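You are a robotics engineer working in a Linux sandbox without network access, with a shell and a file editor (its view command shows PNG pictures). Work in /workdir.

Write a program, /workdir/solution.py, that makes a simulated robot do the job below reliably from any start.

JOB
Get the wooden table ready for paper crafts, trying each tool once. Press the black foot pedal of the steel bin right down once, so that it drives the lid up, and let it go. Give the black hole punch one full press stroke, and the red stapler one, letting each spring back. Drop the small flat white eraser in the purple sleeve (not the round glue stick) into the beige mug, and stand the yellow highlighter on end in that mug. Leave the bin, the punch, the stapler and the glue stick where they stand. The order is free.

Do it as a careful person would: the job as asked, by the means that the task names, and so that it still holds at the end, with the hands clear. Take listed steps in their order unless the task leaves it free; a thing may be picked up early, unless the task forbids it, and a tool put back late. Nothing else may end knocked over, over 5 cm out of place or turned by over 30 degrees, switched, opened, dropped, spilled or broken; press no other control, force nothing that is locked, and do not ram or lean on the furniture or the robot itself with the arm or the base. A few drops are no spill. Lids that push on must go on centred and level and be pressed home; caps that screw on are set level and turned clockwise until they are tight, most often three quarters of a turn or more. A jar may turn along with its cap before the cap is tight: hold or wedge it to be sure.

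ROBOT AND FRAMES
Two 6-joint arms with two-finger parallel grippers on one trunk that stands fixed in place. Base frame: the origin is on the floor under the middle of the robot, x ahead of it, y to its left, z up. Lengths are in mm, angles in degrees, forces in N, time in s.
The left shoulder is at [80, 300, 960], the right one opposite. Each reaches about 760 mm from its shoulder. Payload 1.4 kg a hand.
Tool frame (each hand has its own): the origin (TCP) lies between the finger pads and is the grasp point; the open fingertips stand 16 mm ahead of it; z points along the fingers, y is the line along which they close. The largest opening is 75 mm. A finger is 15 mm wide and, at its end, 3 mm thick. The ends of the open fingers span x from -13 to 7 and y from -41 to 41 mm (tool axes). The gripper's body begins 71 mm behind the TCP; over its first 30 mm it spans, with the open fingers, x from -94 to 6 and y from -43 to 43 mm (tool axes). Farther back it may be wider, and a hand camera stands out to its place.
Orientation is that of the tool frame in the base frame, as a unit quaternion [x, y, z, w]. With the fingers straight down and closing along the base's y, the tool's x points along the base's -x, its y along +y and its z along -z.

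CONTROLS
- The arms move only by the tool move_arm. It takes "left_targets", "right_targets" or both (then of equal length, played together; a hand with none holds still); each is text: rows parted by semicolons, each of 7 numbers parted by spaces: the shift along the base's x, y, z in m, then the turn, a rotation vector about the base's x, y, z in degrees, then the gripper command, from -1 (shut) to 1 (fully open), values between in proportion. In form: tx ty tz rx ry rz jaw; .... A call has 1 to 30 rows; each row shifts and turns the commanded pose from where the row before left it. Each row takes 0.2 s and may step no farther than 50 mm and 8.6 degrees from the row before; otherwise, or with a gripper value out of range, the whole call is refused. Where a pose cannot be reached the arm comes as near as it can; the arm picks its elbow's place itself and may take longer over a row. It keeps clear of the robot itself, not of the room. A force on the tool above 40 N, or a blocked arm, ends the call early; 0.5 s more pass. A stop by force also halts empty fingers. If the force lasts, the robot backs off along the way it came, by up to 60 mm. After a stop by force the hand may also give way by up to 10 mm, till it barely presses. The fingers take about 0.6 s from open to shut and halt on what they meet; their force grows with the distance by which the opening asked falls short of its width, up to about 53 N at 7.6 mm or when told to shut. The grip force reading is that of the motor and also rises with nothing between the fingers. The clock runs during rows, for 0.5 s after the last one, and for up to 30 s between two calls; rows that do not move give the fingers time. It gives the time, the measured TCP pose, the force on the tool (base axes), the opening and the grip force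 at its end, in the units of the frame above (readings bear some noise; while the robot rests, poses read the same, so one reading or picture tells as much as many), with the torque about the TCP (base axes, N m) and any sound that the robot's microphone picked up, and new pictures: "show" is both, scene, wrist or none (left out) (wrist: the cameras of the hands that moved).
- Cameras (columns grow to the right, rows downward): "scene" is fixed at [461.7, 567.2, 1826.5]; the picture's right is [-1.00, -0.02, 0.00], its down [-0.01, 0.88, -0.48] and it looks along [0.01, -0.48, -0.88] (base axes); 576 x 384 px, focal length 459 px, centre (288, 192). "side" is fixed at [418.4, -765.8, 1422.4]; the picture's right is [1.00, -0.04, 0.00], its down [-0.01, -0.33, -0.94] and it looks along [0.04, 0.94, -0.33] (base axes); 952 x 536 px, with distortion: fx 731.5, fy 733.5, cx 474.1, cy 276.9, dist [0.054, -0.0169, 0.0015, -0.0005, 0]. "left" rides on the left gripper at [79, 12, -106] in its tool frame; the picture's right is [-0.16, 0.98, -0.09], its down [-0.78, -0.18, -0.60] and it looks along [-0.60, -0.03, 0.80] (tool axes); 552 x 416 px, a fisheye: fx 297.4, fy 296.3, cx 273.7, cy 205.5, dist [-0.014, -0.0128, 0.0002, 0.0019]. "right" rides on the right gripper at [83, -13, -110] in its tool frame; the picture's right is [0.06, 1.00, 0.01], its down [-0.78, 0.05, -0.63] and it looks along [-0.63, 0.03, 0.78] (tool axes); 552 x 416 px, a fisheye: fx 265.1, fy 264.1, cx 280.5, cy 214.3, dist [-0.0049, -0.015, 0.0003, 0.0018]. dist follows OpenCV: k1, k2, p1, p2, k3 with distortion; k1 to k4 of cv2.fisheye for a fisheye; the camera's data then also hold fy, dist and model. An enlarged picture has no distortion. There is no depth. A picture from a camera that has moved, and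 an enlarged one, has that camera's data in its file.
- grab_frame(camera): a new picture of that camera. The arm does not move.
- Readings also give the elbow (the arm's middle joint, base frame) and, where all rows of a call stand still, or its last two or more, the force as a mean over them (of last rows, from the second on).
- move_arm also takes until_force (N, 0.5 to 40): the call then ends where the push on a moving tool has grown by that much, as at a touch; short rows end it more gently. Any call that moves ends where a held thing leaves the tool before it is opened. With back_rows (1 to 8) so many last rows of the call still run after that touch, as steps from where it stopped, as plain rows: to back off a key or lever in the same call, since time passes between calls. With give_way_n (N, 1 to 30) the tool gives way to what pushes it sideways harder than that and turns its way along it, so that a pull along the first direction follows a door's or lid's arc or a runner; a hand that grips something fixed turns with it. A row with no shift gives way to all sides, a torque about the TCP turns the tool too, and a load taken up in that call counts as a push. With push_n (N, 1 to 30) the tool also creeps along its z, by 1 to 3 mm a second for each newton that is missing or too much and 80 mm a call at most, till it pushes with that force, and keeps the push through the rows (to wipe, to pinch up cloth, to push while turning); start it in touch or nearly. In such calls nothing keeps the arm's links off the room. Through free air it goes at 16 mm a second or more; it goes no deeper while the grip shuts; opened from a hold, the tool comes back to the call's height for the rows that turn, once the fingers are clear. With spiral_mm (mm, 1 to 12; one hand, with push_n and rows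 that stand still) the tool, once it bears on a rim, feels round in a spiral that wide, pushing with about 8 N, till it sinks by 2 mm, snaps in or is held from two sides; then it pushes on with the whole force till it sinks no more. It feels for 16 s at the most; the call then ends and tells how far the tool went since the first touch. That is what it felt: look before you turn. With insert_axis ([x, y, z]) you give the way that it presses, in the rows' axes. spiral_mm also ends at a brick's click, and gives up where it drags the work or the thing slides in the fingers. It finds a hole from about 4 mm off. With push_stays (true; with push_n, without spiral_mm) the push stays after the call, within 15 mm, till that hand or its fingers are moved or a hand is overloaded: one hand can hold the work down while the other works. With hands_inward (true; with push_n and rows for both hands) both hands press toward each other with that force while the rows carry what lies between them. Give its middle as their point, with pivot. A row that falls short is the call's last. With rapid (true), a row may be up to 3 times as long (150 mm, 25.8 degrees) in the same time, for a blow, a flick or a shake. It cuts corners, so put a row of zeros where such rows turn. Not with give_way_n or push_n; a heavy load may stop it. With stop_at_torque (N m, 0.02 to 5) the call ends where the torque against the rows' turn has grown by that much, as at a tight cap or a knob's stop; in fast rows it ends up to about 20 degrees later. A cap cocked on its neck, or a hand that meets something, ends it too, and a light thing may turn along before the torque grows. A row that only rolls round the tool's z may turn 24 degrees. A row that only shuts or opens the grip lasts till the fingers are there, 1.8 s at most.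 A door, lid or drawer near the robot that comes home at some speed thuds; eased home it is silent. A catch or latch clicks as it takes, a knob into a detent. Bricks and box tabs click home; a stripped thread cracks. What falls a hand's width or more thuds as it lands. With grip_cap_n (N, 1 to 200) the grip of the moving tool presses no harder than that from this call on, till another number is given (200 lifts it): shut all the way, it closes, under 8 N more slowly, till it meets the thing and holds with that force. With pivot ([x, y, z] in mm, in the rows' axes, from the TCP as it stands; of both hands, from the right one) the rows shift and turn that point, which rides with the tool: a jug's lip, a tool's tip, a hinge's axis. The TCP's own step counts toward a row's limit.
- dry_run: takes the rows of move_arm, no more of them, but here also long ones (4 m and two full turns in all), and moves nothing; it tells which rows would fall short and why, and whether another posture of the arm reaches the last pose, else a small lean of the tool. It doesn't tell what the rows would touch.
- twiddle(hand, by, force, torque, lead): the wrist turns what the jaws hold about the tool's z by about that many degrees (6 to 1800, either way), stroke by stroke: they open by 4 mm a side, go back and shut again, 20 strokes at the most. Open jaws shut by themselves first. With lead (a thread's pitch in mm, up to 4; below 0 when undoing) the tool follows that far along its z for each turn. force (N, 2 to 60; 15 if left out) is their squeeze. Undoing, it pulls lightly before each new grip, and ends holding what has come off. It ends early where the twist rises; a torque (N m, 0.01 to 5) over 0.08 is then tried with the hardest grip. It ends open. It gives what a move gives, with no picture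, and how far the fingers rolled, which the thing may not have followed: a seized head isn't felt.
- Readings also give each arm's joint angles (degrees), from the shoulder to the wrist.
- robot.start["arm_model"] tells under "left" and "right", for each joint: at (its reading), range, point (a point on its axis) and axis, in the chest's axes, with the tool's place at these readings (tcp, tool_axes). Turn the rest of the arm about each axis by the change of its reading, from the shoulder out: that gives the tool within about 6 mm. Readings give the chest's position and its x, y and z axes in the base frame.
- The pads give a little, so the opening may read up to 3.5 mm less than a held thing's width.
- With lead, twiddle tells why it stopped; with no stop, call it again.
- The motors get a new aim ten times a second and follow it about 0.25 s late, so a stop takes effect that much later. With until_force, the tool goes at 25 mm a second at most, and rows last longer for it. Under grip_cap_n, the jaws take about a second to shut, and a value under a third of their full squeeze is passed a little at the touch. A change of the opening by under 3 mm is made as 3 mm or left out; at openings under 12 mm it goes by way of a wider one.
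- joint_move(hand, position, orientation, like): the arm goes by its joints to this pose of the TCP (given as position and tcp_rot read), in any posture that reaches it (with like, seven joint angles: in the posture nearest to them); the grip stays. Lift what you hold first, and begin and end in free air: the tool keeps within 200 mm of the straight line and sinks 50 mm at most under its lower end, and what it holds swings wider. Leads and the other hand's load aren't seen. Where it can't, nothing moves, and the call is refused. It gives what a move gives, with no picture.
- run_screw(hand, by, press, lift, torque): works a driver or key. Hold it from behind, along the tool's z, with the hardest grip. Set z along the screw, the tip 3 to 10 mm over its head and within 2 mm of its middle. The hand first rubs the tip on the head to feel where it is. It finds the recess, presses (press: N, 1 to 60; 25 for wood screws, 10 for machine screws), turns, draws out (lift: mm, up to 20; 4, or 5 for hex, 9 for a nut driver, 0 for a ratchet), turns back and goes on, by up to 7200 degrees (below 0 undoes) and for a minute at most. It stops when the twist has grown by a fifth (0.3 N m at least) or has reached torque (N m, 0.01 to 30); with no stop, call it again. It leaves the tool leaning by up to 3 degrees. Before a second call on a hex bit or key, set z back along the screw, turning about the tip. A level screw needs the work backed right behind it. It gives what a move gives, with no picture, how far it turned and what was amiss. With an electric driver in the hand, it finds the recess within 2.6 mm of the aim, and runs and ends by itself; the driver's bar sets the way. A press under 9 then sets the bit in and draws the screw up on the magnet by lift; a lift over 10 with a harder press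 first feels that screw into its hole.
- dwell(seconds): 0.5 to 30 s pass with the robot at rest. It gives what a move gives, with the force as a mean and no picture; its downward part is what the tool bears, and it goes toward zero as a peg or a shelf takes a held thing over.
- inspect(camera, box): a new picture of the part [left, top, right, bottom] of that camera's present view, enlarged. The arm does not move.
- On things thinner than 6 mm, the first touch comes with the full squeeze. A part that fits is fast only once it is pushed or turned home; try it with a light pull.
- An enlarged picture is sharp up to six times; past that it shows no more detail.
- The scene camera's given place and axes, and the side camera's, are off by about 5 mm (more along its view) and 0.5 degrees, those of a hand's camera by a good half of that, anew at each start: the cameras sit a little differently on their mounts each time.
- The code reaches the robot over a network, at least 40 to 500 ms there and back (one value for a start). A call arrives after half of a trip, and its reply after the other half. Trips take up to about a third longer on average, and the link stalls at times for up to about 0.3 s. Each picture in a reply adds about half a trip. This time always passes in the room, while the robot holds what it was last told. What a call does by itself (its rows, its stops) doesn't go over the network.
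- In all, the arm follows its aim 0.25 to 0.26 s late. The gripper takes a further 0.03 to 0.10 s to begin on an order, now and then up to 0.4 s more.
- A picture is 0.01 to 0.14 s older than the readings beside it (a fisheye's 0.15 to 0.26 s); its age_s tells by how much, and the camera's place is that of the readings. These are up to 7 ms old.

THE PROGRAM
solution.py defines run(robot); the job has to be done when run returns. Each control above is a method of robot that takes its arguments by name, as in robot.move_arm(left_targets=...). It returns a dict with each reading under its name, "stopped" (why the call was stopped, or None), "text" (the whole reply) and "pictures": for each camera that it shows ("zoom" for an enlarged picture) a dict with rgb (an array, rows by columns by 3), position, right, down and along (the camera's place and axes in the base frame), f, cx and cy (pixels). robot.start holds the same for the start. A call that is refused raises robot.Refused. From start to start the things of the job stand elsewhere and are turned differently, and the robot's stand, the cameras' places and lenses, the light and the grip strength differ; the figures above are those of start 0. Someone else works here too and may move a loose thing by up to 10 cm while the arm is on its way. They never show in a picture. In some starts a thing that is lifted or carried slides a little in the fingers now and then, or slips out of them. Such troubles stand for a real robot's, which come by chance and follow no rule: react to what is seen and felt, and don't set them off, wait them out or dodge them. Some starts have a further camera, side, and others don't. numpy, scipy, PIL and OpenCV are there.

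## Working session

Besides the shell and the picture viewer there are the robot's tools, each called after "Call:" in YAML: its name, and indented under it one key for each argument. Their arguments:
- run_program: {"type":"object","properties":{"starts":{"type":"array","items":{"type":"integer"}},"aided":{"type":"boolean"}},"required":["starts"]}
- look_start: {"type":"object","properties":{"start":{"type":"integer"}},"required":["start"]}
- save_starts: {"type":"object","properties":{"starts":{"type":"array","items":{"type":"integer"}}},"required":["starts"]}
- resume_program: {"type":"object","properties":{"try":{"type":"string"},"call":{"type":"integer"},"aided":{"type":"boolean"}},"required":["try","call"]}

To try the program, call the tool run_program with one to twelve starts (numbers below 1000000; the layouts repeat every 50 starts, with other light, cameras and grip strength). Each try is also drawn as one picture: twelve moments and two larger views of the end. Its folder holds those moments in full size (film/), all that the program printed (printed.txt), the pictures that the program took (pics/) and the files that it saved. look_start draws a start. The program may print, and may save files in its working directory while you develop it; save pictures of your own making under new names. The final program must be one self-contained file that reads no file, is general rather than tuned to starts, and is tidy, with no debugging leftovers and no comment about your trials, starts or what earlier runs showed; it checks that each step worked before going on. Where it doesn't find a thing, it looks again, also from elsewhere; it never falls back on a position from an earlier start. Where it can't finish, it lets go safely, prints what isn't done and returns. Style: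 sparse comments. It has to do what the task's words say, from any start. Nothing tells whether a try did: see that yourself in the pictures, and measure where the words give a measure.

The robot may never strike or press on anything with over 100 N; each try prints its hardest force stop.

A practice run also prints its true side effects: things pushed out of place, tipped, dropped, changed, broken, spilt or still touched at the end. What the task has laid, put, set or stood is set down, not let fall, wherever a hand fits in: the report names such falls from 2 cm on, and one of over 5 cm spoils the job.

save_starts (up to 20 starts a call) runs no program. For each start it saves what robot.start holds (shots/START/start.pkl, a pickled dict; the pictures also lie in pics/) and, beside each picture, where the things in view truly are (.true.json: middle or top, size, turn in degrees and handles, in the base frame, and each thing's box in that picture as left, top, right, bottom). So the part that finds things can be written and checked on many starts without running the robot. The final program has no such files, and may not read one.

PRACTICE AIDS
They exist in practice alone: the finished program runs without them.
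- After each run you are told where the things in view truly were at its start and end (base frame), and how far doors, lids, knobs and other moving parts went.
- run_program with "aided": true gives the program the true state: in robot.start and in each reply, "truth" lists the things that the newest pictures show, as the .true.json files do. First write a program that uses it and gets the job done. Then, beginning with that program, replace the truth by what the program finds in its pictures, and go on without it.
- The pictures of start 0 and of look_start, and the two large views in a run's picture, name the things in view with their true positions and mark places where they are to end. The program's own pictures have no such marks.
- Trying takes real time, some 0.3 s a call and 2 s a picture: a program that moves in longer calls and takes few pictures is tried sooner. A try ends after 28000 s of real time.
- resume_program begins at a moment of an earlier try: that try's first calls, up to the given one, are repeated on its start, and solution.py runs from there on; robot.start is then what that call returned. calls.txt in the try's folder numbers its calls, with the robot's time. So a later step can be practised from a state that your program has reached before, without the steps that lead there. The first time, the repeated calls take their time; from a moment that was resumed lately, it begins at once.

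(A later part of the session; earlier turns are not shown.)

```bash
cd /workdir && python3 dev/sum.py runs/021_* | sed 's/\[[^]]*\] true \[[^]]*\]//' | cut -c10-620
```

```text
119 bin:r45t22(6.5@21.0 F[28.5] x6 tr31.7) hol:l75t55(16.0@16.0 F[19.6, 24.5] x13 tr14.7) sta:r54t35(9.0@18.5 F[23.5] x-2 tr12.4) era:l63t20 mug:l58t50    hig:l71t22 mug:l42t69 upright | Done. [139
121 bin:r47t32(6.5@21.0 F[26.0] x5 tr26.5) hol:r51t35(16.0@16.0 F[18.5] x11 tr14.4) sta:r30t20(9.0@18.5 F[23.5] x3 tr13.2) era:l61t14 mug:l46t30    hig:l42t14 mug:l28t78 upright | Done. [129
123 bin:r39t25(6.5@23.5 F[28.5] x4 tr32.6) hol:l72t50(16.0@13.5 F[18.5] x14 tr15.7) sta:l51t35(9.0@18.5 F[23.5] x1 tr13.4) era:l54t10 mug:l52t45    hig:l96t28 {[117|26] GONE highlighter} {[122|28] TROUBLE the highlighter is not in the hand} hig:l70t20 mug:l43t68 lean40 | Done. [149
124 bin:r42t28(6.5@21.0 F[28.5] x6 tr31.1) hol:l65t45(16.0@13.5 F[18.5] x12 tr14.9) sta:l44t30(9.0@18.5 F[23.5] x6 tr14.7) era:l54t20 mug:l48t30    hig:l31t21 mug:l20t71 upright | Done. [131
125 bin:r58t35(6.5@21.0 F[25.4, 29.0] x3 tr27.8) hol:l61t40(16.0@18.5 F[23.3, 29.0] x12 tr13.2) sta:l43t25(9.0@18.5 F[23.5] x8 tr16.1) era:l49t0 mug:l45t30    hig:l107t20 {[113|25] LAY} hig:l50t10 mug:l43t80 mug:l46t72 upright | Done. [155
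127 bin:r45t28(6.5@21.0 F[28.5] x5 tr33.) {[47|11] find hole punch False } {[51|13] find hole punch False } {[55|14] in place hole punch False } hol:r65t35(16.0@16.0 F[21.0] x10 tr15.5) sta:r38t25(9.0@21.0 F[23.5] x2 tr15.2) era:l53t11 mug:l47t40    hig:l37t30 {[138|34] find mug False } {[142|36] find mug False } {[145|37] in place mug False } mug:l25t59 upright | Done. [160
128 bin:r51t25(6.5@21.0 F[28.5] x7 tr30.3) {[48|11] find hole punch False } {[52|13] find hole punch False } {[56|14] in place hole punch False } hol:l66t45(16.0@16.0 F[21.0] x12 tr14.3) sta:l44t30(9.0@21.0 F[28.5] x2 tr16.9) era:l56t20 mug:l51t40    hig:l108t30 {[131|30] LAY} hig:l48t10 mug:l42t80 {[170|41] shows highlighter False} upright | Done. [171
129 {[21|6] find bin False } bin:r51t32(6.5@21.0 F[28.5] x4 tr31.2) hol:r79t50(16.0@18.5 F[20.1, 23.6] x12 tr15.2) sta:r50t30(9.0@18.5 F[23.5] x3 tr13.2) era:l64t30 mug:l56t45    hig:l152t41 {[129|28] LAY} hig:r66t22 mug:r35t72 lean39 | Done. [173
131 bin:r42t25(6.5@23.5 F[28.5] x5 tr32.1) hol:r86t50(16.0@13.5 F[18.5] x10 tr14.1) sta:r57t40(9.0@21.0 F[23.1, 28.1] x5 tr14.6) era:l62t21 mug:l57t50    hig:l100t15 mug:l55t80 upright | Done. [133
63 bin:r34t18(6.5@21.0 F[28.5] x5 tr33.) hol:r74t40(16.0@16.0 F[16.0] x17 tr14.2) {[57|12] depths hole punch SLID [-4.2 -3.4  1.2  8.8 14.2]} sta:r39t25(9.0@18.5 F[23.5] x2 tr17.4) era:r65t20 mug:r61t60    hig:l88t20 {[122|27] LAY} hig:l32t20 mug:l23t72 lean36 | Done. [165
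```

```bash
cd /workdir && ls && cat mk.sh && wc -l src/*.py && cat src/10_head.py src/30_arm.py
```

```text
cam.py
dev
kin.py
mk.sh
mont.py
pics
runs
shots
solution.py
src
start0
truths.py
view
#!/bin/sh
cd /workdir
if [ "$1" = final ]; then cat src/*.py > solution.py; else cat src/*.py dev/truth_things.py dev/logger.py > solution.py; fi
python3 -c "import solution" && wc -l solution.py
   75 src/10_head.py
   82 src/20_shapes.py
  209 src/30_arm.py
  153 src/40_view.py
  346 src/50_scene.py
  223 src/55_plans.py
  347 src/60_job.py
   23 src/70_run.py
 1458 total
"""Press the pedal, the punch and the stapler, and put the eraser and the highlighter into the mug.

Outlines of simple solid models are matched to all pictures in one least-squares fit, which gives the
things' places, the table's height and the errors of the cameras and joints together. Units: mm, rad, N.
"""
import itertools
from collections import namedtuple

import cv2
import numpy as np
from scipy.linalg import block_diag
from scipy.spatial import ConvexHull
from scipy.spatial.transform import Rotation

UP = np.array([0., 0., 1.])
DEG = np.pi / 180


class Trouble(Exception):
    """A step did not work."""


def turn(axis, angle):
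    angle = np.asarray(angle, float)
    i, j = (axis + 1) % 3, (axis + 2) % 3
    R = np.zeros(angle.shape + (3, 3))
    R[..., axis, axis] = 1
    R[..., i, i] = R[..., j, j] = np.cos(angle)
    R[..., j, i] = np.sin(angle)
    R[..., i, j] = -np.sin(angle)
    return R


def angle_between(A, B):
    return np.arccos(np.clip(((A * B).sum((-1, -2)) - 1) / 2, -1, 1))


def length(v):
    return np.sqrt(np.square(v).sum(-1))


def unit(v):
    return v / (length(v)[..., None] + 1e-12)


def grid(*axes):
    return np.stack(np.meshgrid(*axes, indexing='ij'), -1).reshape(-1, len(axes)).astype(float)


def disc_grid(radius, step):
    axis = step * np.arange(-int(radius / step), int(radius / step) + 1)
    points = grid(axis, axis)
    return points[length(points) <= radius]


class Block(namedtuple('Block', 'x y yaw a b corner top wall bottom', defaults=[0, 0])):
    """An upright prism with rounded corners, or a tube if it has a wall."""

    def footprint(self):
        return self._replace(top=1e4, wall=0, bottom=0)

    def gap(self, points):
        dx, dy = points[..., 0] - self.x, points[..., 1] - self.y
        u = np.abs(dx * np.cos(self.yaw) + dy * np.sin(self.yaw)) - self.a + self.corner
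        v = np.abs(dy * np.cos(self.yaw) - dx * np.sin(self.yaw)) - self.b + self.corner
        side = corner_distance(u, v) - self.corner
        if self.wall:
            side = np.maximum(side, -side - self.wall)
        return corner_distance(side, np.maximum(points[..., 2] - self.top, self.bottom - points[..., 2]))


def corner_distance(u, v):
    return np.sqrt(np.maximum(u, 0) ** 2 + np.maximum(v, 0) ** 2) + np.minimum(np.maximum(u, v), 0)


# Arms. The joints are azimuth, shoulder, elbow, and the wrist's pitch, yaw and roll.

UPPER_ARM, FOREARM, WRIST = 264., np.array([245., 0., 60.]), 74.
WRIST_IN_TOOL = np.array([-44., 0., -166.3])
TOOL_AXES = turn(1, np.pi / 2)
TIP = np.array([0., 0., 16.])
WIDEST = 75
STIFFNESS = np.array([80., 80., 80., 10., 10., 10.]) * 1000
LOWEST = np.array([-140, -60, 22, -88, -88, -118]) * DEG
HIGHEST = np.array([140, 118, 175, 88, 88, 118]) * DEG
PARKED = np.array([0, -35, 120, 55, 0, 0]) * DEG
TRUNK = [Block(0, 0, 0, 130, 410, 0, 910), Block(-60, 0, 0, 60, 60, 60, 2000)]

# The hand as balls (x, y, z, radius) in the tool frame; a finger's y counts from its pad.
FINGER = np.array([(-1, 2, 11, 5), (0, 3, 1, 7), (-11, 3, 0, 7), (-2, 5, -12, 9), (-20, 4, -12, 9), (-3, 8, -25, 11),
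                   (-18, 7, -25, 10), (-33, 6, -26, 10), (-5, 13, -39, 14), (-26, 12, -39, 13), (-45, 9, -40, 12),
                   (-7, 18, -55, 17), (-32, 17, -55, 16), (-57, 14, -55, 15), (-80, 12, -68, 14)], float)
PALM = np.r_[grid((-10, -44, -78), (-28, 0, 28), [-76], [17]), grid([-44], [0], (-95, -130, -165), [33])]
NOTHING = np.zeros((0, 4))


class Arm:
    """Poses and joint angles are true ones: what is read, plus the offsets that the pictures reveal."""

    def __init__(self, robot, side):
        self.robot, self.side = robot, side
        self.root = self.nominal_root = np.array([60., 300. if side == 'left' else -300., 960.])
        self.offsets = np.zeros(6)
        self.load, self.stopped = NOTHING, False
        self.read(robot.start)
        self.command, self.jaws = self.reading, self.opening
        p, R = self.pose(self.reading)
        self.camera = (robot.start['pictures'][side]['position'] - p) @ R
        self.bracket = np.array([(*self.camera + [7, 0, -9] + t * ([-20, 0, -125] - self.camera), radius)
                                 for t, radius in ((0, 17), (.25, 10), (.5, 10), (.75, 10))])

    @property
    def q(self):
        return self.reading + self.offsets

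    @property
    def aim(self):
        return self.command + self.offsets

    def links(self, q):
        A = turn(2, q[..., 0])
        shoulder = self.root + 20 * A[..., 0]
        elbow = shoulder + UPPER_ARM * (A @ turn(1, q[..., 1]))[..., 2]
        B = A @ turn(1, q[..., 1] + q[..., 2] - np.pi / 2)
        knuckle = elbow + B @ FOREARM
        C = B @ turn(1, q[..., 3])
        wrist = knuckle + WRIST * C[..., 0]
        R = C @ turn(2, q[..., 4]) @ turn(0, q[..., 5]) @ TOOL_AXES
        return wrist - R @ WRIST_IN_TOOL, R, [wrist + 65 * C[..., 2], *np.linspace(knuckle, elbow, 5)]

    def pose(self, q):
        return self.links(q)[:2]

    def joints(self, p, R):
        wrist = p + R @ WRIST_IN_TOOL - self.root
        azimuth = np.arctan2(wrist[..., 1], wrist[..., 0])
        M = turn(2, -azimuth) @ R @ TOOL_AXES.T
        pitch = np.arctan2(-M[..., 2, 0], M[..., 0, 0])
        yaw = np.arcsin(np.clip(M[..., 1, 0], -1, 1))
        roll = np.arctan2(-M[..., 1, 2], M[..., 1, 1])
        r = length(wrist[..., :2]) - 20 - WRIST * np.cos(pitch)
        z = wrist[..., 2] + WRIST * np.sin(pitch)
        fore = length(FOREARM)
        bend = np.arccos(np.clip((r * r + z * z - UPPER_ARM ** 2 - fore ** 2) / (2 * UPPER_ARM * fore), -1, 1))
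        shoulder = np.arctan2(r, z) - np.arctan2(fore * np.sin(bend), UPPER_ARM + fore * np.cos(bend))
        elbow = bend + np.arctan2(FOREARM[2], FOREARM[0])
        return np.stack([azimuth, shoulder, elbow, pitch - shoulder - elbow + np.pi / 2, yaw, roll], -1)

    def strained(self, q, force):
        """The aim at which the joints' springs press the fingertips with this force."""
        here, beside = (p + R @ TIP for p, R in (self.pose(q[..., None, :] + d * np.eye(6)) for d in (0, 1e-4)))
        return q + (beside - here) / 1e-4 @ force / STIFFNESS

    def slack(self, q):
        return np.minimum(q - self.offsets - LOWEST, HIGHEST + self.offsets - q).min(-1) / DEG

    def orientations(self, point):
        azimuth = np.arctan2(point[1] - self.root[1], point[0] - self.root[0])
        pitch, yaw, roll = grid(range(0, 101, 5), range(-60, 61, 10), range(-120, 121, 15)).T * DEG
        return turn(2, azimuth) @ turn(1, pitch) @ turn(2, yaw) @ turn(0, roll) @ TOOL_AXES

    def balls(self, q, opening, load=NOTHING):
        finger = FINGER + [0, opening / 2, 0, 0]
        hand = np.r_[finger, finger * [1, -1, 1, 1], PALM, self.bracket, load]
        p, R, forearm = self.links(q)
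        centres = np.concatenate([p[..., None, :] + hand[:, :3] @ R.swapaxes(-1, -2), np.stack(forearm, -2)], -2)
        return centres, np.r_[hand[:, 3], [48] * len(forearm)]

    def room(self, q, blocks, opening, load=NOTHING, touched=()):
        """The least gap to the blocks; toward the fingertips, less of a gap to the touched ones is enough."""
        centres, radii = self.balls(q, opening, load)
        grace = np.maximum(20 - length(centres - centres[..., :1, :]) / 6, 0)
        grace[..., len(FINGER):2 * len(FINGER)] = grace[..., :len(FINGER)]
        gaps = np.full(centres.shape[:-1], np.inf)
        for block, extra in [(block, 0) for block in blocks] + [(block, grace) for block in touched]:
            gaps = np.minimum(gaps, block.gap(centres) + extra)
        return (gaps - radii).min(-1)

    def awkwardness(self, ways, blocks, opening, load=NOTHING, touched=()):
        """A cost for each way (stations by ways by joints), infinite where it is out of reach or too tight."""
        slack = self.slack(ways).min(0)
        cost = 2 * np.maximum(10 - slack, 0) + 3 * np.abs(ways[-1, :, 4:]).sum(1)
        cost[slack < 2] = np.inf
        able = np.isfinite(cost)
        if able.any():
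            room = self.room(ways[:, able], blocks, opening, load, touched).min(0)
            cost[able] += np.where(room > -4, np.maximum(20 - room, 0) ** 2 / 4 + 40 * np.maximum(2 - room, 0), np.inf)
        return cost

    def read(self, reply):
        R = Rotation.from_quat(reply[self.side + '_tcp_rot']).as_matrix()
        self.reading = self.joints(reply[self.side + '_position'] + (self.root - self.nominal_root), R)
        self.opening = reply[self.side + '_opening']

    def rest(self, seconds):
        self.read(self.robot.dwell(seconds=seconds))

    def follow(self, *stations, step=40, **options):
        """Moves the aim through these joint angles, by at most so many mm a row."""
        commands = [self.command]
        for station in stations:
            way = np.linspace(commands[-1], station - self.offsets, 600)
            p, R = self.pose(way)
            effort = np.maximum(length(np.diff(p, axis=0)) / step, angle_between(R[1:], R[:-1]) / (step * .19 * DEG))
            effort = np.r_[0, np.cumsum(effort + 1e-9)]
            commands += list(way[np.searchsorted(effort, np.linspace(0, effort[-1], int(effort[-1]) + 2)[1:])])
        p, R = self.pose(np.array(commands))
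        turns = Rotation.from_matrix(R[1:] @ R[:-1].swapaxes(1, 2)).as_rotvec() / DEG
        rows = [' '.join(f'{v:.6f}' for v in (*shift / 1000, *twist, min(2 * self.jaws / WIDEST - 1, 1)))
                for shift, twist in zip(np.diff(p, axis=0), turns)]
        for first in range(0, len(rows), 30):
            reply = self.robot.move_arm(**{self.side + '_targets': '; '.join(rows[first:first + 30])}, **options)
            self.read(reply)
            self.command = self.reading if reply['stopped'] else commands[min(first + 30, len(rows))]
            if reply['stopped']:
                self.get_clear()
                raise Trouble(f'the {self.side} arm {reply["stopped"]}')

    def get_clear(self):
        """Rises after a stop and finds its aim again: the lags on the way up and on the way down cancel."""
        if self.stopped:
            return
        self.stopped, lags = True, []
        try:
            for rise in (70, -20):
                self.shift(rise * UP)
                lags.append(self.command - self.reading)
            self.command = self.command - np.mean(lags, 0)
        finally:
            self.stopped = False

    def shift(self, by, step=15):
        p, R = self.pose(self.aim)
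        stations = self.joints(np.linspace(p, p + by, int(length(by) / (.9 * step)) + 2)[1:], R)
        self.follow(*np.clip(stations, LOWEST + self.offsets, HIGHEST + self.offsets), step=step)

    def slide_to(self, goal, step=15):
        """Goes straight to the goal, making up for the present lag behind the aim."""
        self.shift(goal - self.pose(self.q)[0], step)

    def sink_to(self, goal, most=10):
        """Goes to a goal below, and aims up to so much deeper while the tool stays above it."""
        self.slide_to(goal, 10)
        for _ in range(3):
            miss = goal - self.pose(self.q)[0]
            miss = np.clip(miss, [-4, -4, -most], [4, 4, 0])
            if length(miss) < 1.5:
                break
            most += miss[2]
            self.shift(miss, 6)

    def grip(self, opening, **options):
        self.jaws = opening
        self.follow(self.aim, self.aim, **options)

    def travel(self, goal, blocks):
        """Goes through free air, by way of two more postures if the direct way is too tight."""
        ends, opening, random = np.array([self.aim, goal]), max(self.jaws, self.opening), np.random.default_rng(0)
        places, rooms = self.pose(ends)[0], self.room(ends, blocks, opening, self.load)

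        def free(a, b, margin):
            way = np.linspace(a, b, 36)
            needed = (rooms - 2 + length(self.pose(way)[0][..., None, :] - places) / 8).min(-1)
            return (self.room(way, blocks, opening, self.load) >= np.minimum(needed, margin)).all(0)

        def exits(end, margin):
            drawn_in, onward = (PARKED - end) * [0, 1, 1, 1, .5, 0], ends.mean(0) - end
            steps = random.uniform(size=(200, 2)) @ [drawn_in, onward] + random.normal(0, .25, (200, 6))
            q = end + np.linspace(0, 1, 200)[:, None] ** .7 * steps
            return q[(self.slack(q) >= min(2, self.slack(end))) & free(end, q, margin)]

        if free(*ends, 25):
            return self.follow(goal)
        for margin in (25, 12, 5):
            routes = np.array(list(itertools.product(ends[:1], exits(ends[0], margin), exits(goal, margin), [goal])))
            spans = length(np.diff(routes, axis=1)) + length(np.diff(self.pose(routes)[0], axis=1)) / 150
            thinned = (np.linspace(0, 1, 1200) ** 2 * (len(routes) - 1)).astype(int)
            for batch in np.split(routes[np.argsort(spans.sum(1))[thinned]], 20):
                usable = batch[free(batch[:, 1], batch[:, 2], margin)]
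                if len(usable):
                    return self.follow(*usable[0, 1:])
        raise Trouble(f'the {self.side} arm has no free way')
```

```bash
cd /workdir && cat src/55_plans.py src/70_run.py
```

```text
# Choosing how the hands go about each step.

Lever = namedtuple('Lever', 'spots z stroke drift slope')
LEVERS = {BIN: Lever([(155, 0), (155, -24), (155, 24)], 44, 27, 2, 0),
          PUNCH: Lever([(33, 0), (33, -18), (33, 18), (33, -34), (33, 34)], 67, 17, 8, .14),
          STAPLER: Lever([(33, 0)], 60, 15, 4, 0)}
PRESS_FORCE = 26
GRASP_PLAY, RELEASE_PLAY = 28, 16
END_GRIP = {ERASER: 0, HIGHLIGHTER: 46}
BANKS = {ERASER: range(-15, 16, 5), HIGHLIGHTER: range(-30, 31, 5)}
SKEWS = {GRASP_PLAY: (-20, -10, 0, 10, 20), GRASP_PLAY + 24: (-50, -40, -30, 30, 40, 50)}


class Plan(namedtuple('Plan', 'cost arm thing offsets turns hold opening direct', defaults=[None] * 5 + [0, True])):
    """Tool poses about a thing, from where the hand waits to where it acts."""

    def goal(self, table):
        return self.thing.point(table) + self.offsets[-1]

    def way(self, table):
        way = self.arm.joints(self.thing.point(table) + self.offsets, self.turns)
        if self.arm.slack(way).min() < -6:
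            raise Trouble(f'the way is out of reach of the {self.arm.side} arm')
        return way


class Hold(namedtuple('Hold', 'name middle angle')):
    """Where a thing lies between the fingers: its middle in the tool frame, and its axis from x toward z."""

    @property
    def axis(self):
        return turn(1, -self.angle)[:, 0]

    def changed(self, swing, slide):
        return Hold(self.name, turn(1, -swing) @ (self.middle + slide * self.axis), self.angle + swing)

    def balls(self):
        size = SIZES[self.name]
        centres = self.middle + np.linspace(-.5, .5, 8)[:, None] * (size.length - size.width) * self.axis
        return np.c_[centres, np.full(8, size.width / 2 + 1)]


def tilt(R):
    return np.arccos(np.clip(-R[..., 2, 2], -1, 1)) / DEG


def cheapest(plans):
    return min(plans, key=lambda plan: plan.cost, default=Plan(np.inf))


def pinches(name, insets, leans, banks, skews):
    """Ways to pinch a lying thing with the fingertips on the table, in its frame: poses, holds and their costs."""
    size = SIZES[name]
    flip, inset, lean, bank, skew = grid((0, 180), insets, leans, banks, skews).T
    R = turn(2, (flip + skew) * DEG) @ turn(0, bank * DEG) @ turn(1, -lean * DEG) @ turn(0, np.pi)
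    tips = grid((-5, 3), (-size.width / 2 - 3, size.width / 2 + 3), TIP[2:])
    depth = (size.height / 2 + (R[:, 2] @ tips.T).min(1)) / R[:, 2, 2]
    p = size.height / 2 * UP - inset[:, None] * turn(2, flip * DEG)[:, :, 0] - depth[:, None] * R[:, :, 2]
    offsets = p + np.multiply.outer([60, 22, 0], unit(UP - R[:, :, 2]))
    middles = depth[:, None] * UP + inset[:, None] * turn(1, -lean * DEG)[:, :, 0]
    holds = [Hold(name, middle, angle) for middle, angle in zip(middles, lean * DEG)]
    return offsets, R, holds, bank ** 2 / 12 + skew ** 2 / 16 + lean ** 2 / 150


class Planner:
    def __init__(self, scene):
        self.scene = scene
        self.on_table, self.in_mug = [], []

    def obstacles(self, arm, but=None):
        blocks = TRUNK + self.scene.blocks(but)
        blocks += [Block(other.root[0] + 80, other.root[1], 0, 230, 70, 50, 2000)
                   for other in self.scene.arms if other is not arm]
        if BIN not in self.scene.things:
            blocks.append(Block(*arm.root[:2], 0, 5000, 5000, 5000, 2000, 5000 - 410))
        return blocks

    def press(self, name, setback=0):
        scene, thing, lever = self.scene, self.scene.things[name], LEVERS[name]
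        origin, axes = thing.frame(scene.table)
        handle, *rest = thing.blocks(scene.table)
        plans = []
        for arm, (x, y) in itertools.product(scene.arms, lever.spots):
            spot = axes @ [x - setback, y, lever.z - 2 * lever.slope * setback]
            R = arm.orientations(origin + spot)
            R = R[tilt(R) < 82]
            p = spot + 2 * UP - R @ (TIP - [0, 0, 3]) + 5 * np.clip(5 * R[:, 2:, 0], -1, 1) * R[:, :, 0]
            pressed = p + lever.drift * axes[:, 0] - (lever.stroke + 6) * UP
            offsets = np.array([p + 30 * UP - 35 * R[:, :, 2], p + 14 * UP, p, pressed])
            ways = arm.joints(origin + offsets, R)
            strained = arm.strained(ways[-1], -PRESS_FORCE * UP)
            blocks = self.obstacles(arm, name) + [block for block in rest if block.top > handle.top]
            cost = arm.awkwardness(ways, blocks, 0, touched=[scene.table_block()])
            cost += arm.awkwardness(ways[2:3], [], 0, touched=[handle._replace(top=scene.table + spot[2] - 5)]) / 2
            lag = angle_between(arm.pose(strained)[1], R) / DEG
            cost += tilt(R) / 2 + 3 * np.maximum(tilt(R) - 70, 0) + lag + np.maximum(lag - 48, 0) + y ** 2 / 120
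            cost[arm.slack(strained) < 1] = np.inf
            i = cost.argmin()
            astride = abs(R[i, :, 1] @ axes[:, 1]) > .7 and abs(R[i, 2, 1]) < .12
            plans.append(Plan(cost[i], arm, thing, offsets[:3, i], R[i], opening=12 * astride))
        return cheapest(plans)

    def pinch_costs(self, arm, name, places, offsets, R, play):
        """How awkward each pinch is for the thing lying at each place."""
        yaws = turn(2, places[:, 2])
        origins = np.c_[places[:, :2], np.full(len(places), self.scene.table)]
        ways = arm.joints(origins[:, None] + np.einsum('pij,snj->spni', yaws, offsets), yaws[:, None] @ R)
        cost = arm.awkwardness(ways.reshape(len(offsets), -1, 6), self.obstacles(arm, name), SIZES[name].width + play,
                               touched=[self.scene.table_block()])
        return cost.reshape(len(places), len(R))

    def grasps(self, name, insets):
        """The best grasp for each arm and lean, the cheapest first."""
        thing = self.scene.things[name]
        yaw = turn(2, thing.place[2])

        def grasp(arm, lean, play):
            offsets, R, holds, cost = pinches(name, insets, [lean], BANKS[name], SKEWS[play])
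            cost += self.pinch_costs(arm, name, thing.place[None], offsets, R, play)[0]
            i = cost.argmin()
            return Plan(cost[i], arm, thing, offsets[:, i] @ yaw.T, yaw @ R[i], holds[i], SIZES[name].width + play)

        plans = [cheapest(grasp(arm, lean, play) for play in SKEWS)
                 for arm, lean in itertools.product(self.scene.arms, range(-50, 51, 10))]
        return sorted((plan for plan in plans if np.isfinite(plan.cost)), key=lambda plan: plan.cost)

    def pick(self, name, detour):
        """A grasp to take the thing to the mug or, if that is worth the detour, to lay it more handily first."""
        plans = [plan._replace(cost=plan.cost + self.deliver(plan.arm, plan.hold).cost)
                 for plan in self.grasps(name, [END_GRIP[name]])]
        if cheapest(plans).cost > detour + 30:
            plans += [plan._replace(cost=plan.cost / 2 + self.lay(plan.arm, plan.hold).cost + detour, direct=False)
                      for plan in self.grasps(name, np.array([0, -1, 1]) * SIZES[name].length / 4)[:4]]
        return cheapest(plans)

    def lay(self, arm, hold):
        """Lays the held thing down among the other things, where it can be taken up well for the mug."""
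        name, scene = hold.name, self.scene
        hull = ConvexHull(np.array(self.on_table))
        places = grid(*(np.arange(low, high, 25) for low, high in zip(hull.min_bound, hull.max_bound)),
                      np.arange(0, 180, 20) * DEG)
        along = np.multiply.outer(np.linspace(-.5, .5, 5) * SIZES[name].length, turn(2, places[:, 2])[:, :, 0])
        points = np.c_[places[:, :2], np.full(len(places), scene.table)] + along
        inside = (points[1:4, :, :2] @ hull.equations[:, :2].T + hull.equations[:, 2]).max((0, 2)) < 5
        free = np.min([block.footprint().gap(points) for block in scene.blocks(but=name)], (0, 1)) > 35
        places = places[inside & free & (length(places[:, :2] - arm.root[:2]) < 620)]
        if not len(places):
            return Plan(np.inf)
        afterwards = np.full(len(places), 500.)
        for other, lean in itertools.product(scene.arms, (-20, 0, 10, 20, 30)):
            offsets, R, holds, cost = pinches(name, [END_GRIP[name]], [lean], (-14, -7, 0, 7, 14), [0])
            cost += self.deliver(other, holds[2]).cost
            if np.isfinite(cost).any():
                cost = cost + self.pinch_costs(other, name, places, offsets, R, GRASP_PLAY)
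                afterwards = np.minimum(afterwards, cost.min(1))
        inset = hold.middle[0] / np.cos(hold.angle)
        offsets, R, _, cost = pinches(name, [inset], [hold.angle / DEG], BANKS[name], [0])
        distance = length(places[:, :2] - (scene.things[name].place if name in scene.things else arm.pose(arm.q)[0])[:2])
        cost = cost / 4 + self.pinch_costs(arm, name, places, offsets, R, GRASP_PLAY) / 2
        cost += (afterwards + distance / 15)[:, None]
        place, i = np.unravel_index(cost.argmin(), cost.shape)
        yaw = turn(2, places[place, 2])
        return Plan(cost[place, i], arm, Thing(None, [*places[place], 1]), offsets[:, i] @ yaw.T, yaw @ R[i], hold)

    def deliver(self, arm, hold):
        return self.drop(arm, hold) if hold.name == ERASER else self.stand(arm, hold)

    def drop(self, arm, hold):
        """Holds the eraser as deep in the mug as the fingers fit, if possible leaving the middle free."""
        R = arm.orientations(self.scene.things[MUG].point(self.scene.table))
        steepness = abs(R[:, 2] @ hold.axis)
        waiting = (MUG_RIM + 40 + 25 * steepness)[:, None] * UP
        plans = []
        for depth, aside in [(24, 8), (24, -8), (24, 0), (12, 0), (0, 0), (-12, 0), (-24, 0)]:
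            offsets = np.linspace(waiting, (MUG_RIM - depth) * UP, 3) - R @ (hold.middle + [0, aside, 0])
            cost = 32 - depth - abs(aside) + tilt(R) / 4 + 25 * steepness ** 8
            plans.append(self.into_mug(arm, hold, offsets, np.array([R] * 3), cost, hold.balls()))
        return cheapest(plans)

    def footings(self, ups):
        """For each lean of the highlighter, two places for its foot from which it can't topple far, and their costs."""
        feet, lean = disc_grid(29, 4) @ np.eye(2, 3), np.arccos(ups[:, 2:])
        falls = (ups * [1, 1, 0])[:, None] + 3.5 * DEG * CIRCLE[::3]
        ahead = unit(falls) @ feet.T
        resting = np.arctan((np.sqrt(ahead ** 2 + 36 ** 2 - length(feet) ** 2) - ahead) / (MUG_RIM - MUG_FLOOR)) / DEG
        toppling = np.clip(length(falls) / DEG / 4 - .75, .1, 1)
        cost = (toppling[..., None] * resting ** 2).mean(1) / 25 + (lean / DEG) ** 2 / 40 + length(feet) ** 2 / 120
        for block in self.in_mug:
            cost += 4 * np.clip(14 - block.gap(feet), 0, 12)
        at_rim = length(feet[:, :2] + (MUG_RIM * ups[:, :2] / ups[:, 2:])[:, None])
        costs = np.stack([cost + np.maximum(at_rim - limit, 0) ** 2 / 8 for limit in (20, 29)], 1)
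        heights = MUG_FLOOR + SIZES[HIGHLIGHTER].width / 2 * np.sin(lean)
        return feet[costs.argmin(-1)] + heights[..., None] * UP, costs.min(-1)

    def stand(self, arm, hold):
        """Holds the highlighter upright in the mug with its end on the floor; far out, the hand tips on its way."""
        mug = self.scene.things[MUG].point(self.scene.table)
        end = hold.middle + SIZES[HIGHLIGHTER].length / 2 * hold.axis
        leans = Rotation.from_rotvec(np.r_[disc_grid(3, 2), disc_grid(33, 5.5)] @ np.eye(2, 3) * DEG).as_matrix()
        feet, costs = self.footings(leans[:, :, 2])
        R = leans[:, None] @ turn(2, np.arange(0, 360, 15) * DEG) @ turn(1, hold.angle + np.pi / 2)
        lean, choice, yaw = np.nonzero(arm.slack(arm.joints(mug + feet[:, :, None] - R[:, None] @ end, R[:, None])) > 0)
        foot, cost, R = feet[lean, choice], costs[lean, choice], R[lean, yaw]
        heights = np.array([1, .7, .4, .12, 0])[:, None, None]
        plans = []
        for tipping in (0, 15):
            turns = Rotation.from_rotvec(np.outer(heights * tipping * DEG, unit(np.cross(mug - arm.root, UP))))
            turns = turns.as_matrix()[:, None] @ R
            offsets = (1 - heights ** 2 / 2) * foot + heights * (MUG_RIM + 24) * UP - turns @ end
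            plans.append(self.into_mug(arm, hold, offsets, turns, cost + tipping / 2, NOTHING))
        return cheapest(plans)

    def into_mug(self, arm, hold, offsets, turns, cost, load):
        if not len(cost):
            return Plan(np.inf)
        mug = self.scene.things[MUG]
        ways = arm.joints(mug.point(self.scene.table) + offsets[[0, -1]], turns[[0, -1]])
        blocks = self.obstacles(arm, hold.name) + [self.scene.table_block()]
        cost = cost + arm.awkwardness(ways, blocks, SIZES[hold.name].width + RELEASE_PLAY, load)
        i = cost.argmin()
        return Plan(cost[i], arm, mug, offsets[:, i], turns[:, i], hold)


def attempt(robot, tries, step, *arguments):
    for _ in range(tries):
        try:
            step(*arguments)
            return True
        except (Trouble, robot.Refused) as trouble:
            print(trouble)
    return False


def run(robot):
    shop = Workshop(robot)
    attempt(robot, 2, shop.survey)
    undone = [f'pressing the {name}' for name in LEVERS if not attempt(robot, 3, shop.press, name)]
    for name in (ERASER, HIGHLIGHTER):
        if not attempt(robot, 1, shop.put_in_mug, name):
            undone.append(f'putting the {name} into the mug')
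        if shop.holding():
            attempt(robot, 2, shop.lay_down)
    for arm in shop.arms:
        if not attempt(robot, 2, shop.park, arm):
            undone.append(f'taking the {arm.side} hand away')
    print('Not done: ' + ', '.join(undone) if undone else 'Done.')
```

```bash
cd /workdir && cat src/60_job.py
```

```text
# The job.

NEEDED = [STAPLER, HIGHLIGHTER, ERASER, MUG, PUNCH, BIN]
GRIP_FORCE, MOST_FORCE = 30, 29
MOST_LAG, BRIEF_LAG = 35 * DEG, 46 * DEG
FLEX = .08


class Workshop:
    def __init__(self, robot):
        self.robot = robot
        self.arms = [Arm(robot, side) for side in ('left', 'right')]
        self.scene = Scene(self.arms)
        self.planner = Planner(self.scene)
        self.fixed = [camera for camera in ('scene', 'side') if camera in robot.start['pictures']]
        self.random = np.random.default_rng(0)
        self.held, self.misses = None, []
        for arm in self.arms:
            self.scene.add_view(arm.side, robot.start['pictures'][arm.side])
        self.scene.forget_views()

    def travel(self, arm, goal):
        for other in self.arms:
            if other is not arm:
                self.park(other)
        arm.travel(goal, self.planner.obstacles(arm) + [self.scene.table_block()])

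    def park(self, arm):
        if length(arm.command - PARKED) > .01:
            arm.travel(PARKED + arm.offsets, self.planner.obstacles(arm) + [self.scene.table_block()])

    # Looking.

    def picture(self, camera):
        view = self.scene.add_view(camera, self.robot.grab_frame(camera=camera)['pictures'][camera])
        self.scene.fit([view], self.scene.things.values())
        return view

    def close_ups(self, point, radius):
        views = []
        for camera in self.fixed:
            whole = View(self.robot.start['pictures'][camera], None)
            size, pixel = np.array([whole.width, whole.height]), whole.project(point)
            if (pixel > 0).all() and (pixel < size).all():
                half = np.minimum(radius / whole.grain(point) * size / whole.height, size / 2)
                centre = np.clip(pixel, half, size - half)
                reply = self.robot.inspect(camera=camera, box=np.r_[centre - half, centre + half].astype(int).tolist())
                views.append(self.scene.add_view(camera, reply['pictures']['zoom']))
        self.scene.fit(views, self.scene.things.values())
        return views

    def viewpoint(self, arm, point, steep):
        """A free posture in which the hand's camera looks past the fingers at the point, from a new side."""
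        q = self.random.uniform(LOWEST + 6 * DEG, HIGHEST - 6 * DEG, (60000, 6)) * [0, 1, 1, 1, .7, 1]
        sights = np.array([[-.42, 0, .9]])
        if steep:
            sights = self.random.uniform([-.34, -.8, .9], [-.15, .8, .9], (len(q), 3))
            sights[:, 0] -= self.random.uniform(size=len(q)) * sights[:, 1] ** 2
        p, R = arm.pose(q)
        eye, ahead = p + R @ arm.camera, (R @ unit(sights)[..., None])[..., 0]
        distance = (eye[:, 2] - point[2]) / np.maximum(-ahead[:, 2], .01)
        met, wanted = eye + distance[:, None] * ahead - arm.root, point - arm.root
        q[:, 0] = np.arctan2(wanted[1], wanted[0]) - np.arctan2(met[:, 1], met[:, 0])
        cost = distance / 200 + 3 * ahead[:, 2] + 10 * steep * length(ahead[:, :2]) + .25 * length(q - arm.aim)
        useful = (abs(length(met[:, :2]) - length(wanted[:2])) < 25) & (distance > 190) & (arm.slack(q) > 4)
        useful &= np.minimum(eye[:, 0], p[:, 0]) > arm.root[0] + 150
        q, cost = q[useful], cost[useful]
        p, R = arm.pose(q)
        for view in self.scene.views:
            cost += 1.5 * np.exp(-(length(p + R @ arm.camera - view.eye) / 120) ** 2)
        roof = self.scene.table_block()._replace(top=self.scene.table + 80)
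        cost[arm.room(q, self.planner.obstacles(arm) + [roof], arm.jaws, arm.load) < 40] = np.inf
        return q[cost.argmin()] if np.isfinite(cost).any() else arm.aim

    def glance(self, arm):
        arm.rest(.6)
        return self.picture(arm.side)

    def look_at(self, arm, point, steep=False):
        self.travel(arm, self.viewpoint(arm, point, steep))
        return self.glance(arm)

    def arms_near(self, point):
        nearest, other = sorted(self.arms, key=lambda arm: length(point - arm.root))
        busy = [arm for arm in self.arms if len(arm.load)]
        return busy or [nearest] + [other] * int(length(point - other.root) < 850)

    def survey(self):
        scene = self.scene
        for arm in self.arms:
            arm.shift(max(1010 - arm.pose(arm.aim)[0][2], 1) * UP, 40)
            arm.follow(PARKED)
        for camera in self.fixed:
            self.picture(camera)
        spots = [place for name in NEEDED[:4] for _, _, place in scene.leads(name, 1)]
        middle = np.r_[np.median(spots or [[500, 0]], axis=0), scene.table]
        leftward = unit(np.cross(UP, middle))
        looks = [(arm, middle) for arm in self.arms_near(middle)]
        looks += [(self.arms_near(middle + d * leftward)[0], middle + d * leftward) for d in (-300, -150, 150)]
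        for arm, point in sorted(looks, key=lambda look: look[0].side, reverse=True):
            self.look_at(arm, point)
        missing = [name for name in NEEDED if not scene.find(name)]
        for name in missing[::-1]:
            self.search(name)
        for name in (GLUE, NAPKINS):
            scene.find(name)
        scene.fit(scene.views, scene.things.values())
        for thing in scene.things.values():
            origin, axes = thing.frame(scene.table)
            self.planner.on_table += [(origin + axes @ corner)[:2] for part in thing.shape.parts for corner in part.corners]

    def search(self, name, near=None):
        """Looks for a thing from more and more places."""
        scene = self.scene
        for attempt in range(7):
            leads = [place for _, _, place in scene.leads(name, 2)]
            if near is not None and attempt < 3:
                place = near[:2]
            elif leads and attempt % 3 < 2:
                place = leads[attempt // 3 % len(leads)]
            else:
                place = self.arms[attempt % 2].root[:2] + 500 * turn(2, self.random.uniform(-.9, .9))[:2, 0]
            point = np.r_[place, scene.table]
            arms = self.arms_near(point)
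            self.look_at(arms[attempt % 2 % len(arms)], point)
            if attempt in (0, 3):
                self.close_ups(point, 200)
            if scene.find(name):
                return True
        return False

    def locate(self, name, near=None):
        if name not in self.scene.things and not self.scene.find(name) and not self.search(name, near):
            raise Trouble(f'the {name} is not to be seen')

    def all_in_place(self, arm, name, strict):
        """Checks from where the hand waits that nothing has been moved, and finds again what has."""
        scene = self.scene
        scene.forget_views()
        self.glance(arm)
        self.picture(self.fixed[0])
        if scene.votes(name) < 1 or min(map(scene.votes, scene.things)) < 0:
            for camera in self.fixed[1:]:
                self.picture(camera)
        in_place = True
        for other, thing in list(scene.things.items()):
            if scene.votes(other) < (strict and other == name):
                del scene.things[other]
                if other == name:
                    self.locate(name, thing.place)
                    in_place = False
                elif scene.find(other):
                    in_place &= length(scene.things[other].place[:2] - thing.place[:2]) < 8
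                else:
                    scene.things[other] = thing
        return in_place

    def still_there(self, arm, name):
        """A last look before the hand acts; a thing that has gone is forgotten."""
        scene = self.scene
        scene.forget_views()
        for camera in [arm.side] + self.fixed:
            scene.add_view(camera, self.robot.grab_frame(camera=camera)['pictures'][camera])
            if scene.votes(name, 8) > 0:
                break
        if scene.votes(name, 8) < 0:
            del scene.things[name]
        scene.forget_views()
        return name in scene.things

    def find_again(self, name, near):
        scene = self.scene
        scene.forget_views()
        self.look_at(self.arms_near(near)[0], np.r_[near[:2], scene.table])
        for camera in self.fixed:
            self.picture(camera)
        return scene.find(name)

    def look_into_mug(self, arm, name):
        scene = self.scene
        scene.forget_views()
        floor = scene.things[MUG].point(scene.table, z=MUG_FLOOR)
        for attempt in range(3):
            views = self.close_ups(floor + 60 * UP, 110) if attempt == 1 else [self.look_at(arm, floor, steep=True)]
            for view in views:
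                if scene.shows_in_mug(view, name):
                    if name == ERASER:
                        self.planner.in_mug = [scene.on_mug_floor(view, name)]
                    return True
        return False

    # Acting.

    def approach(self, name, make_plan):
        for attempt in range(4):
            self.locate(name)
            plan = make_plan()
            if not np.isfinite(plan.cost):
                raise Trouble(f'no hand can get at the {name}')
            plan.arm.jaws = plan.opening
            self.travel(plan.arm, plan.way(self.scene.table)[0])
            if self.all_in_place(plan.arm, name, strict=attempt == 0):
                return plan
        raise Trouble(f'the place of the {name} stays uncertain')

    def press(self, name):
        scene, stroke = self.scene, LEVERS[name].stroke
        plan = self.approach(name, lambda: self.planner.press(name, 7 * self.misses.count(name)))
        arm, way, touch = plan.arm, plan.way(scene.table), plan.goal(scene.table)
        arm.follow(way[1], step=15)
        arm.sink_to(touch + 8 * UP, 0)
        if not self.still_there(arm, name):
            arm.follow(way[0], step=15)
            self.find_again(name, touch)
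            raise Trouble(f'the {name} has been moved')
        arm.slide_to(touch - 3 * UP, 6)
        aims, travels, home = [way[0], way[1], arm.aim], [0, 0], False
        try:
            home = self.bear_down(plan, touch, aims, travels)
            if home:
                arm.rest(1)
            arm.follow(*aims[-2:2:-2], *aims[2::-1], step=16)
        except Trouble as trouble:
            print(trouble)
        if travels[-1] < (.45 if home else .7) * stroke:
            self.misses.append(name)
            raise Trouble(f'the {name} went down by only {travels[-1]:.0f} mm')

    def bear_down(self, plan, touch, aims, travels):
        """Raises the force step by step till the lever yields no more, or returns False if the fingers slide off."""
        arm, forward = plan.arm, turn(2, plan.thing.place[2])[:, 0]
        lever, top = LEVERS[plan.thing.shape.name], np.r_[touch[:2], min(arm.pose(arm.q)[0][2], touch[2] + 2)]

        def pressing(force, deeper=0):
            q = arm.joints(arm.pose(arm.q)[0] - 1.5 * slip - deeper * UP, plan.turns)
            return arm.strained(q, force * (left * lever.slope * forward - UP))

        left, slip = 1, (arm.pose(arm.q)[0] - top) * [1, 1, 0]
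        for force in np.arange(3.5, MOST_FORCE, 2.5):
            lag = angle_between(arm.pose(pressing(force))[1], arm.pose(arm.q)[1])
            aims.append(pressing(force * min(MOST_LAG / lag, 1)))
            if lag > MOST_LAG:
                # An arm that stays farther behind its aim counts as blocked, so the last push is a brief one.
                peak = pressing(min(force * BRIEF_LAG / lag, force * (1.05 + left), MOST_FORCE), left * lever.stroke)
                arm.follow(peak, peak, peak, peak, aims[-1], step=20)
            else:
                arm.follow(aims[-1], step=12)
            moved = arm.pose(arm.q + FLEX * (arm.q - arm.aim))[0] - top
            left = np.clip(1 + moved[2] / lever.stroke, 0, 1)
            slip = moved * [1, 1, 0] - (1 - left) * lever.drift * forward
            if length(slip) > 8 + force / 8 or -moved[2] > lever.stroke + 14:
                return False
            travels.append(-moved[2])
            if lag > MOST_LAG or travels[-3] > max(.75 * lever.stroke, travels[-1] - 2.5):
                break
        return True

    def holding(self):
        if self.held:
            arm, size = self.held.arm, SIZES[self.held.hold.name]
            if arm.jaws > 0 or not size.height - 6 < arm.opening < size.width + 5:
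                self.held, arm.load = None, NOTHING
        return self.held is not None

    def take(self, name, detour):
        scene = self.scene
        plan = self.approach(name, lambda: self.planner.pick(name, detour))
        arm, way, goal = plan.arm, plan.way(scene.table), plan.goal(scene.table) - 2 * UP
        arm.follow(way[1], step=15)
        arm.sink_to(goal, 5)
        if self.still_there(arm, name):
            del scene.things[name]
            if arm.pose(arm.q)[0][2] > goal[2] + 4:
                arm.grip(plan.opening - GRASP_PLAY + 8)
                arm.sink_to(goal, 0)
            self.held, arm.load = plan, plan.hold.balls()
            arm.grip(0, grip_cap_n=GRIP_FORCE)
            if not self.holding():
                arm.grip(plan.opening)
        arm.follow(*way[-2::-1], step=15)
        if not self.holding():
            self.find_again(name, goal)
            raise Trouble(f'the {name} is not in the hand')

    def let_go(self, plan, deeper, into=None):
        arm, name, way = plan.arm, plan.hold.name, plan.way(self.scene.table)
        arm.follow(*way[:-1], step=15)
        arm.sink_to(plan.goal(self.scene.table) - deeper * UP, deeper)
        miss = length(arm.pose(arm.q)[0] - plan.goal(self.scene.table))
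        if not into or self.still_there(arm, into) and miss < 25:
            arm.grip(SIZES[name].width + RELEASE_PLAY)
        kept = self.holding()
        arm.follow(*way[-2::-1], step=12)
        if kept:
            raise Trouble(f'the {name} did not go into the {into}')

    def lay_down(self):
        plan = self.planner.lay(self.held.arm, self.held.hold)
        if not np.isfinite(plan.cost):
            plan = self.held
        self.travel(plan.arm, plan.way(self.scene.table)[0])
        self.let_go(plan, 2)

    def deliver(self):
        """Takes the held thing to the mug; if it has shifted badly in the fingers, it is laid down instead."""
        scene, planner, arm = self.scene, self.planner, self.held.arm
        for _ in range(3):
            plan = self.approach(MUG, lambda: planner.deliver(arm, self.held.hold))
            if not self.holding():
                raise Trouble(f'the {plan.hold.name} has slipped out')
            if plan.hold.name == ERASER:
                return self.let_go(plan, 0, MUG)
            self.close_ups(arm.pose(arm.q)[0] - 40 * UP, 130)
            hold = scene.in_hand(arm, plan.hold)
            if length(hold.balls() - plan.hold.balls()).max() < 8:
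                break
            self.held, arm.load = self.held._replace(hold=hold), hold.balls()
            if planner.deliver(arm, hold).cost > plan.cost + 50:
                return self.lay_down()
        self.let_go(plan, 4, MUG)

    def put_in_mug(self, name):
        scene = self.scene
        self.locate(MUG)
        self.locate(name)
        for attempt in range(8):
            mug = scene.things[MUG].point(scene.table)
            try:
                if not self.holding():
                    self.take(name, 50 + 15 * attempt)
                if self.held.direct:
                    self.deliver()
                else:
                    self.lay_down()
            except Trouble as trouble:
                print(trouble)
            arm = max(self.arms, key=lambda arm: length(arm.command - PARKED))
            hand, lost = arm.pose(arm.q)[0], not self.holding() and name not in scene.things
            if MUG not in scene.things and not self.find_again(MUG, mug):
                self.locate(MUG, mug)
            if lost and length(hand[:2] - scene.things[MUG].place[:2]) < 110 and self.look_into_mug(arm, name):
                return
            if lost and not self.find_again(name, hand):
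                self.locate(name, hand)
        raise Trouble(f'the {name} did not get into the mug')
```

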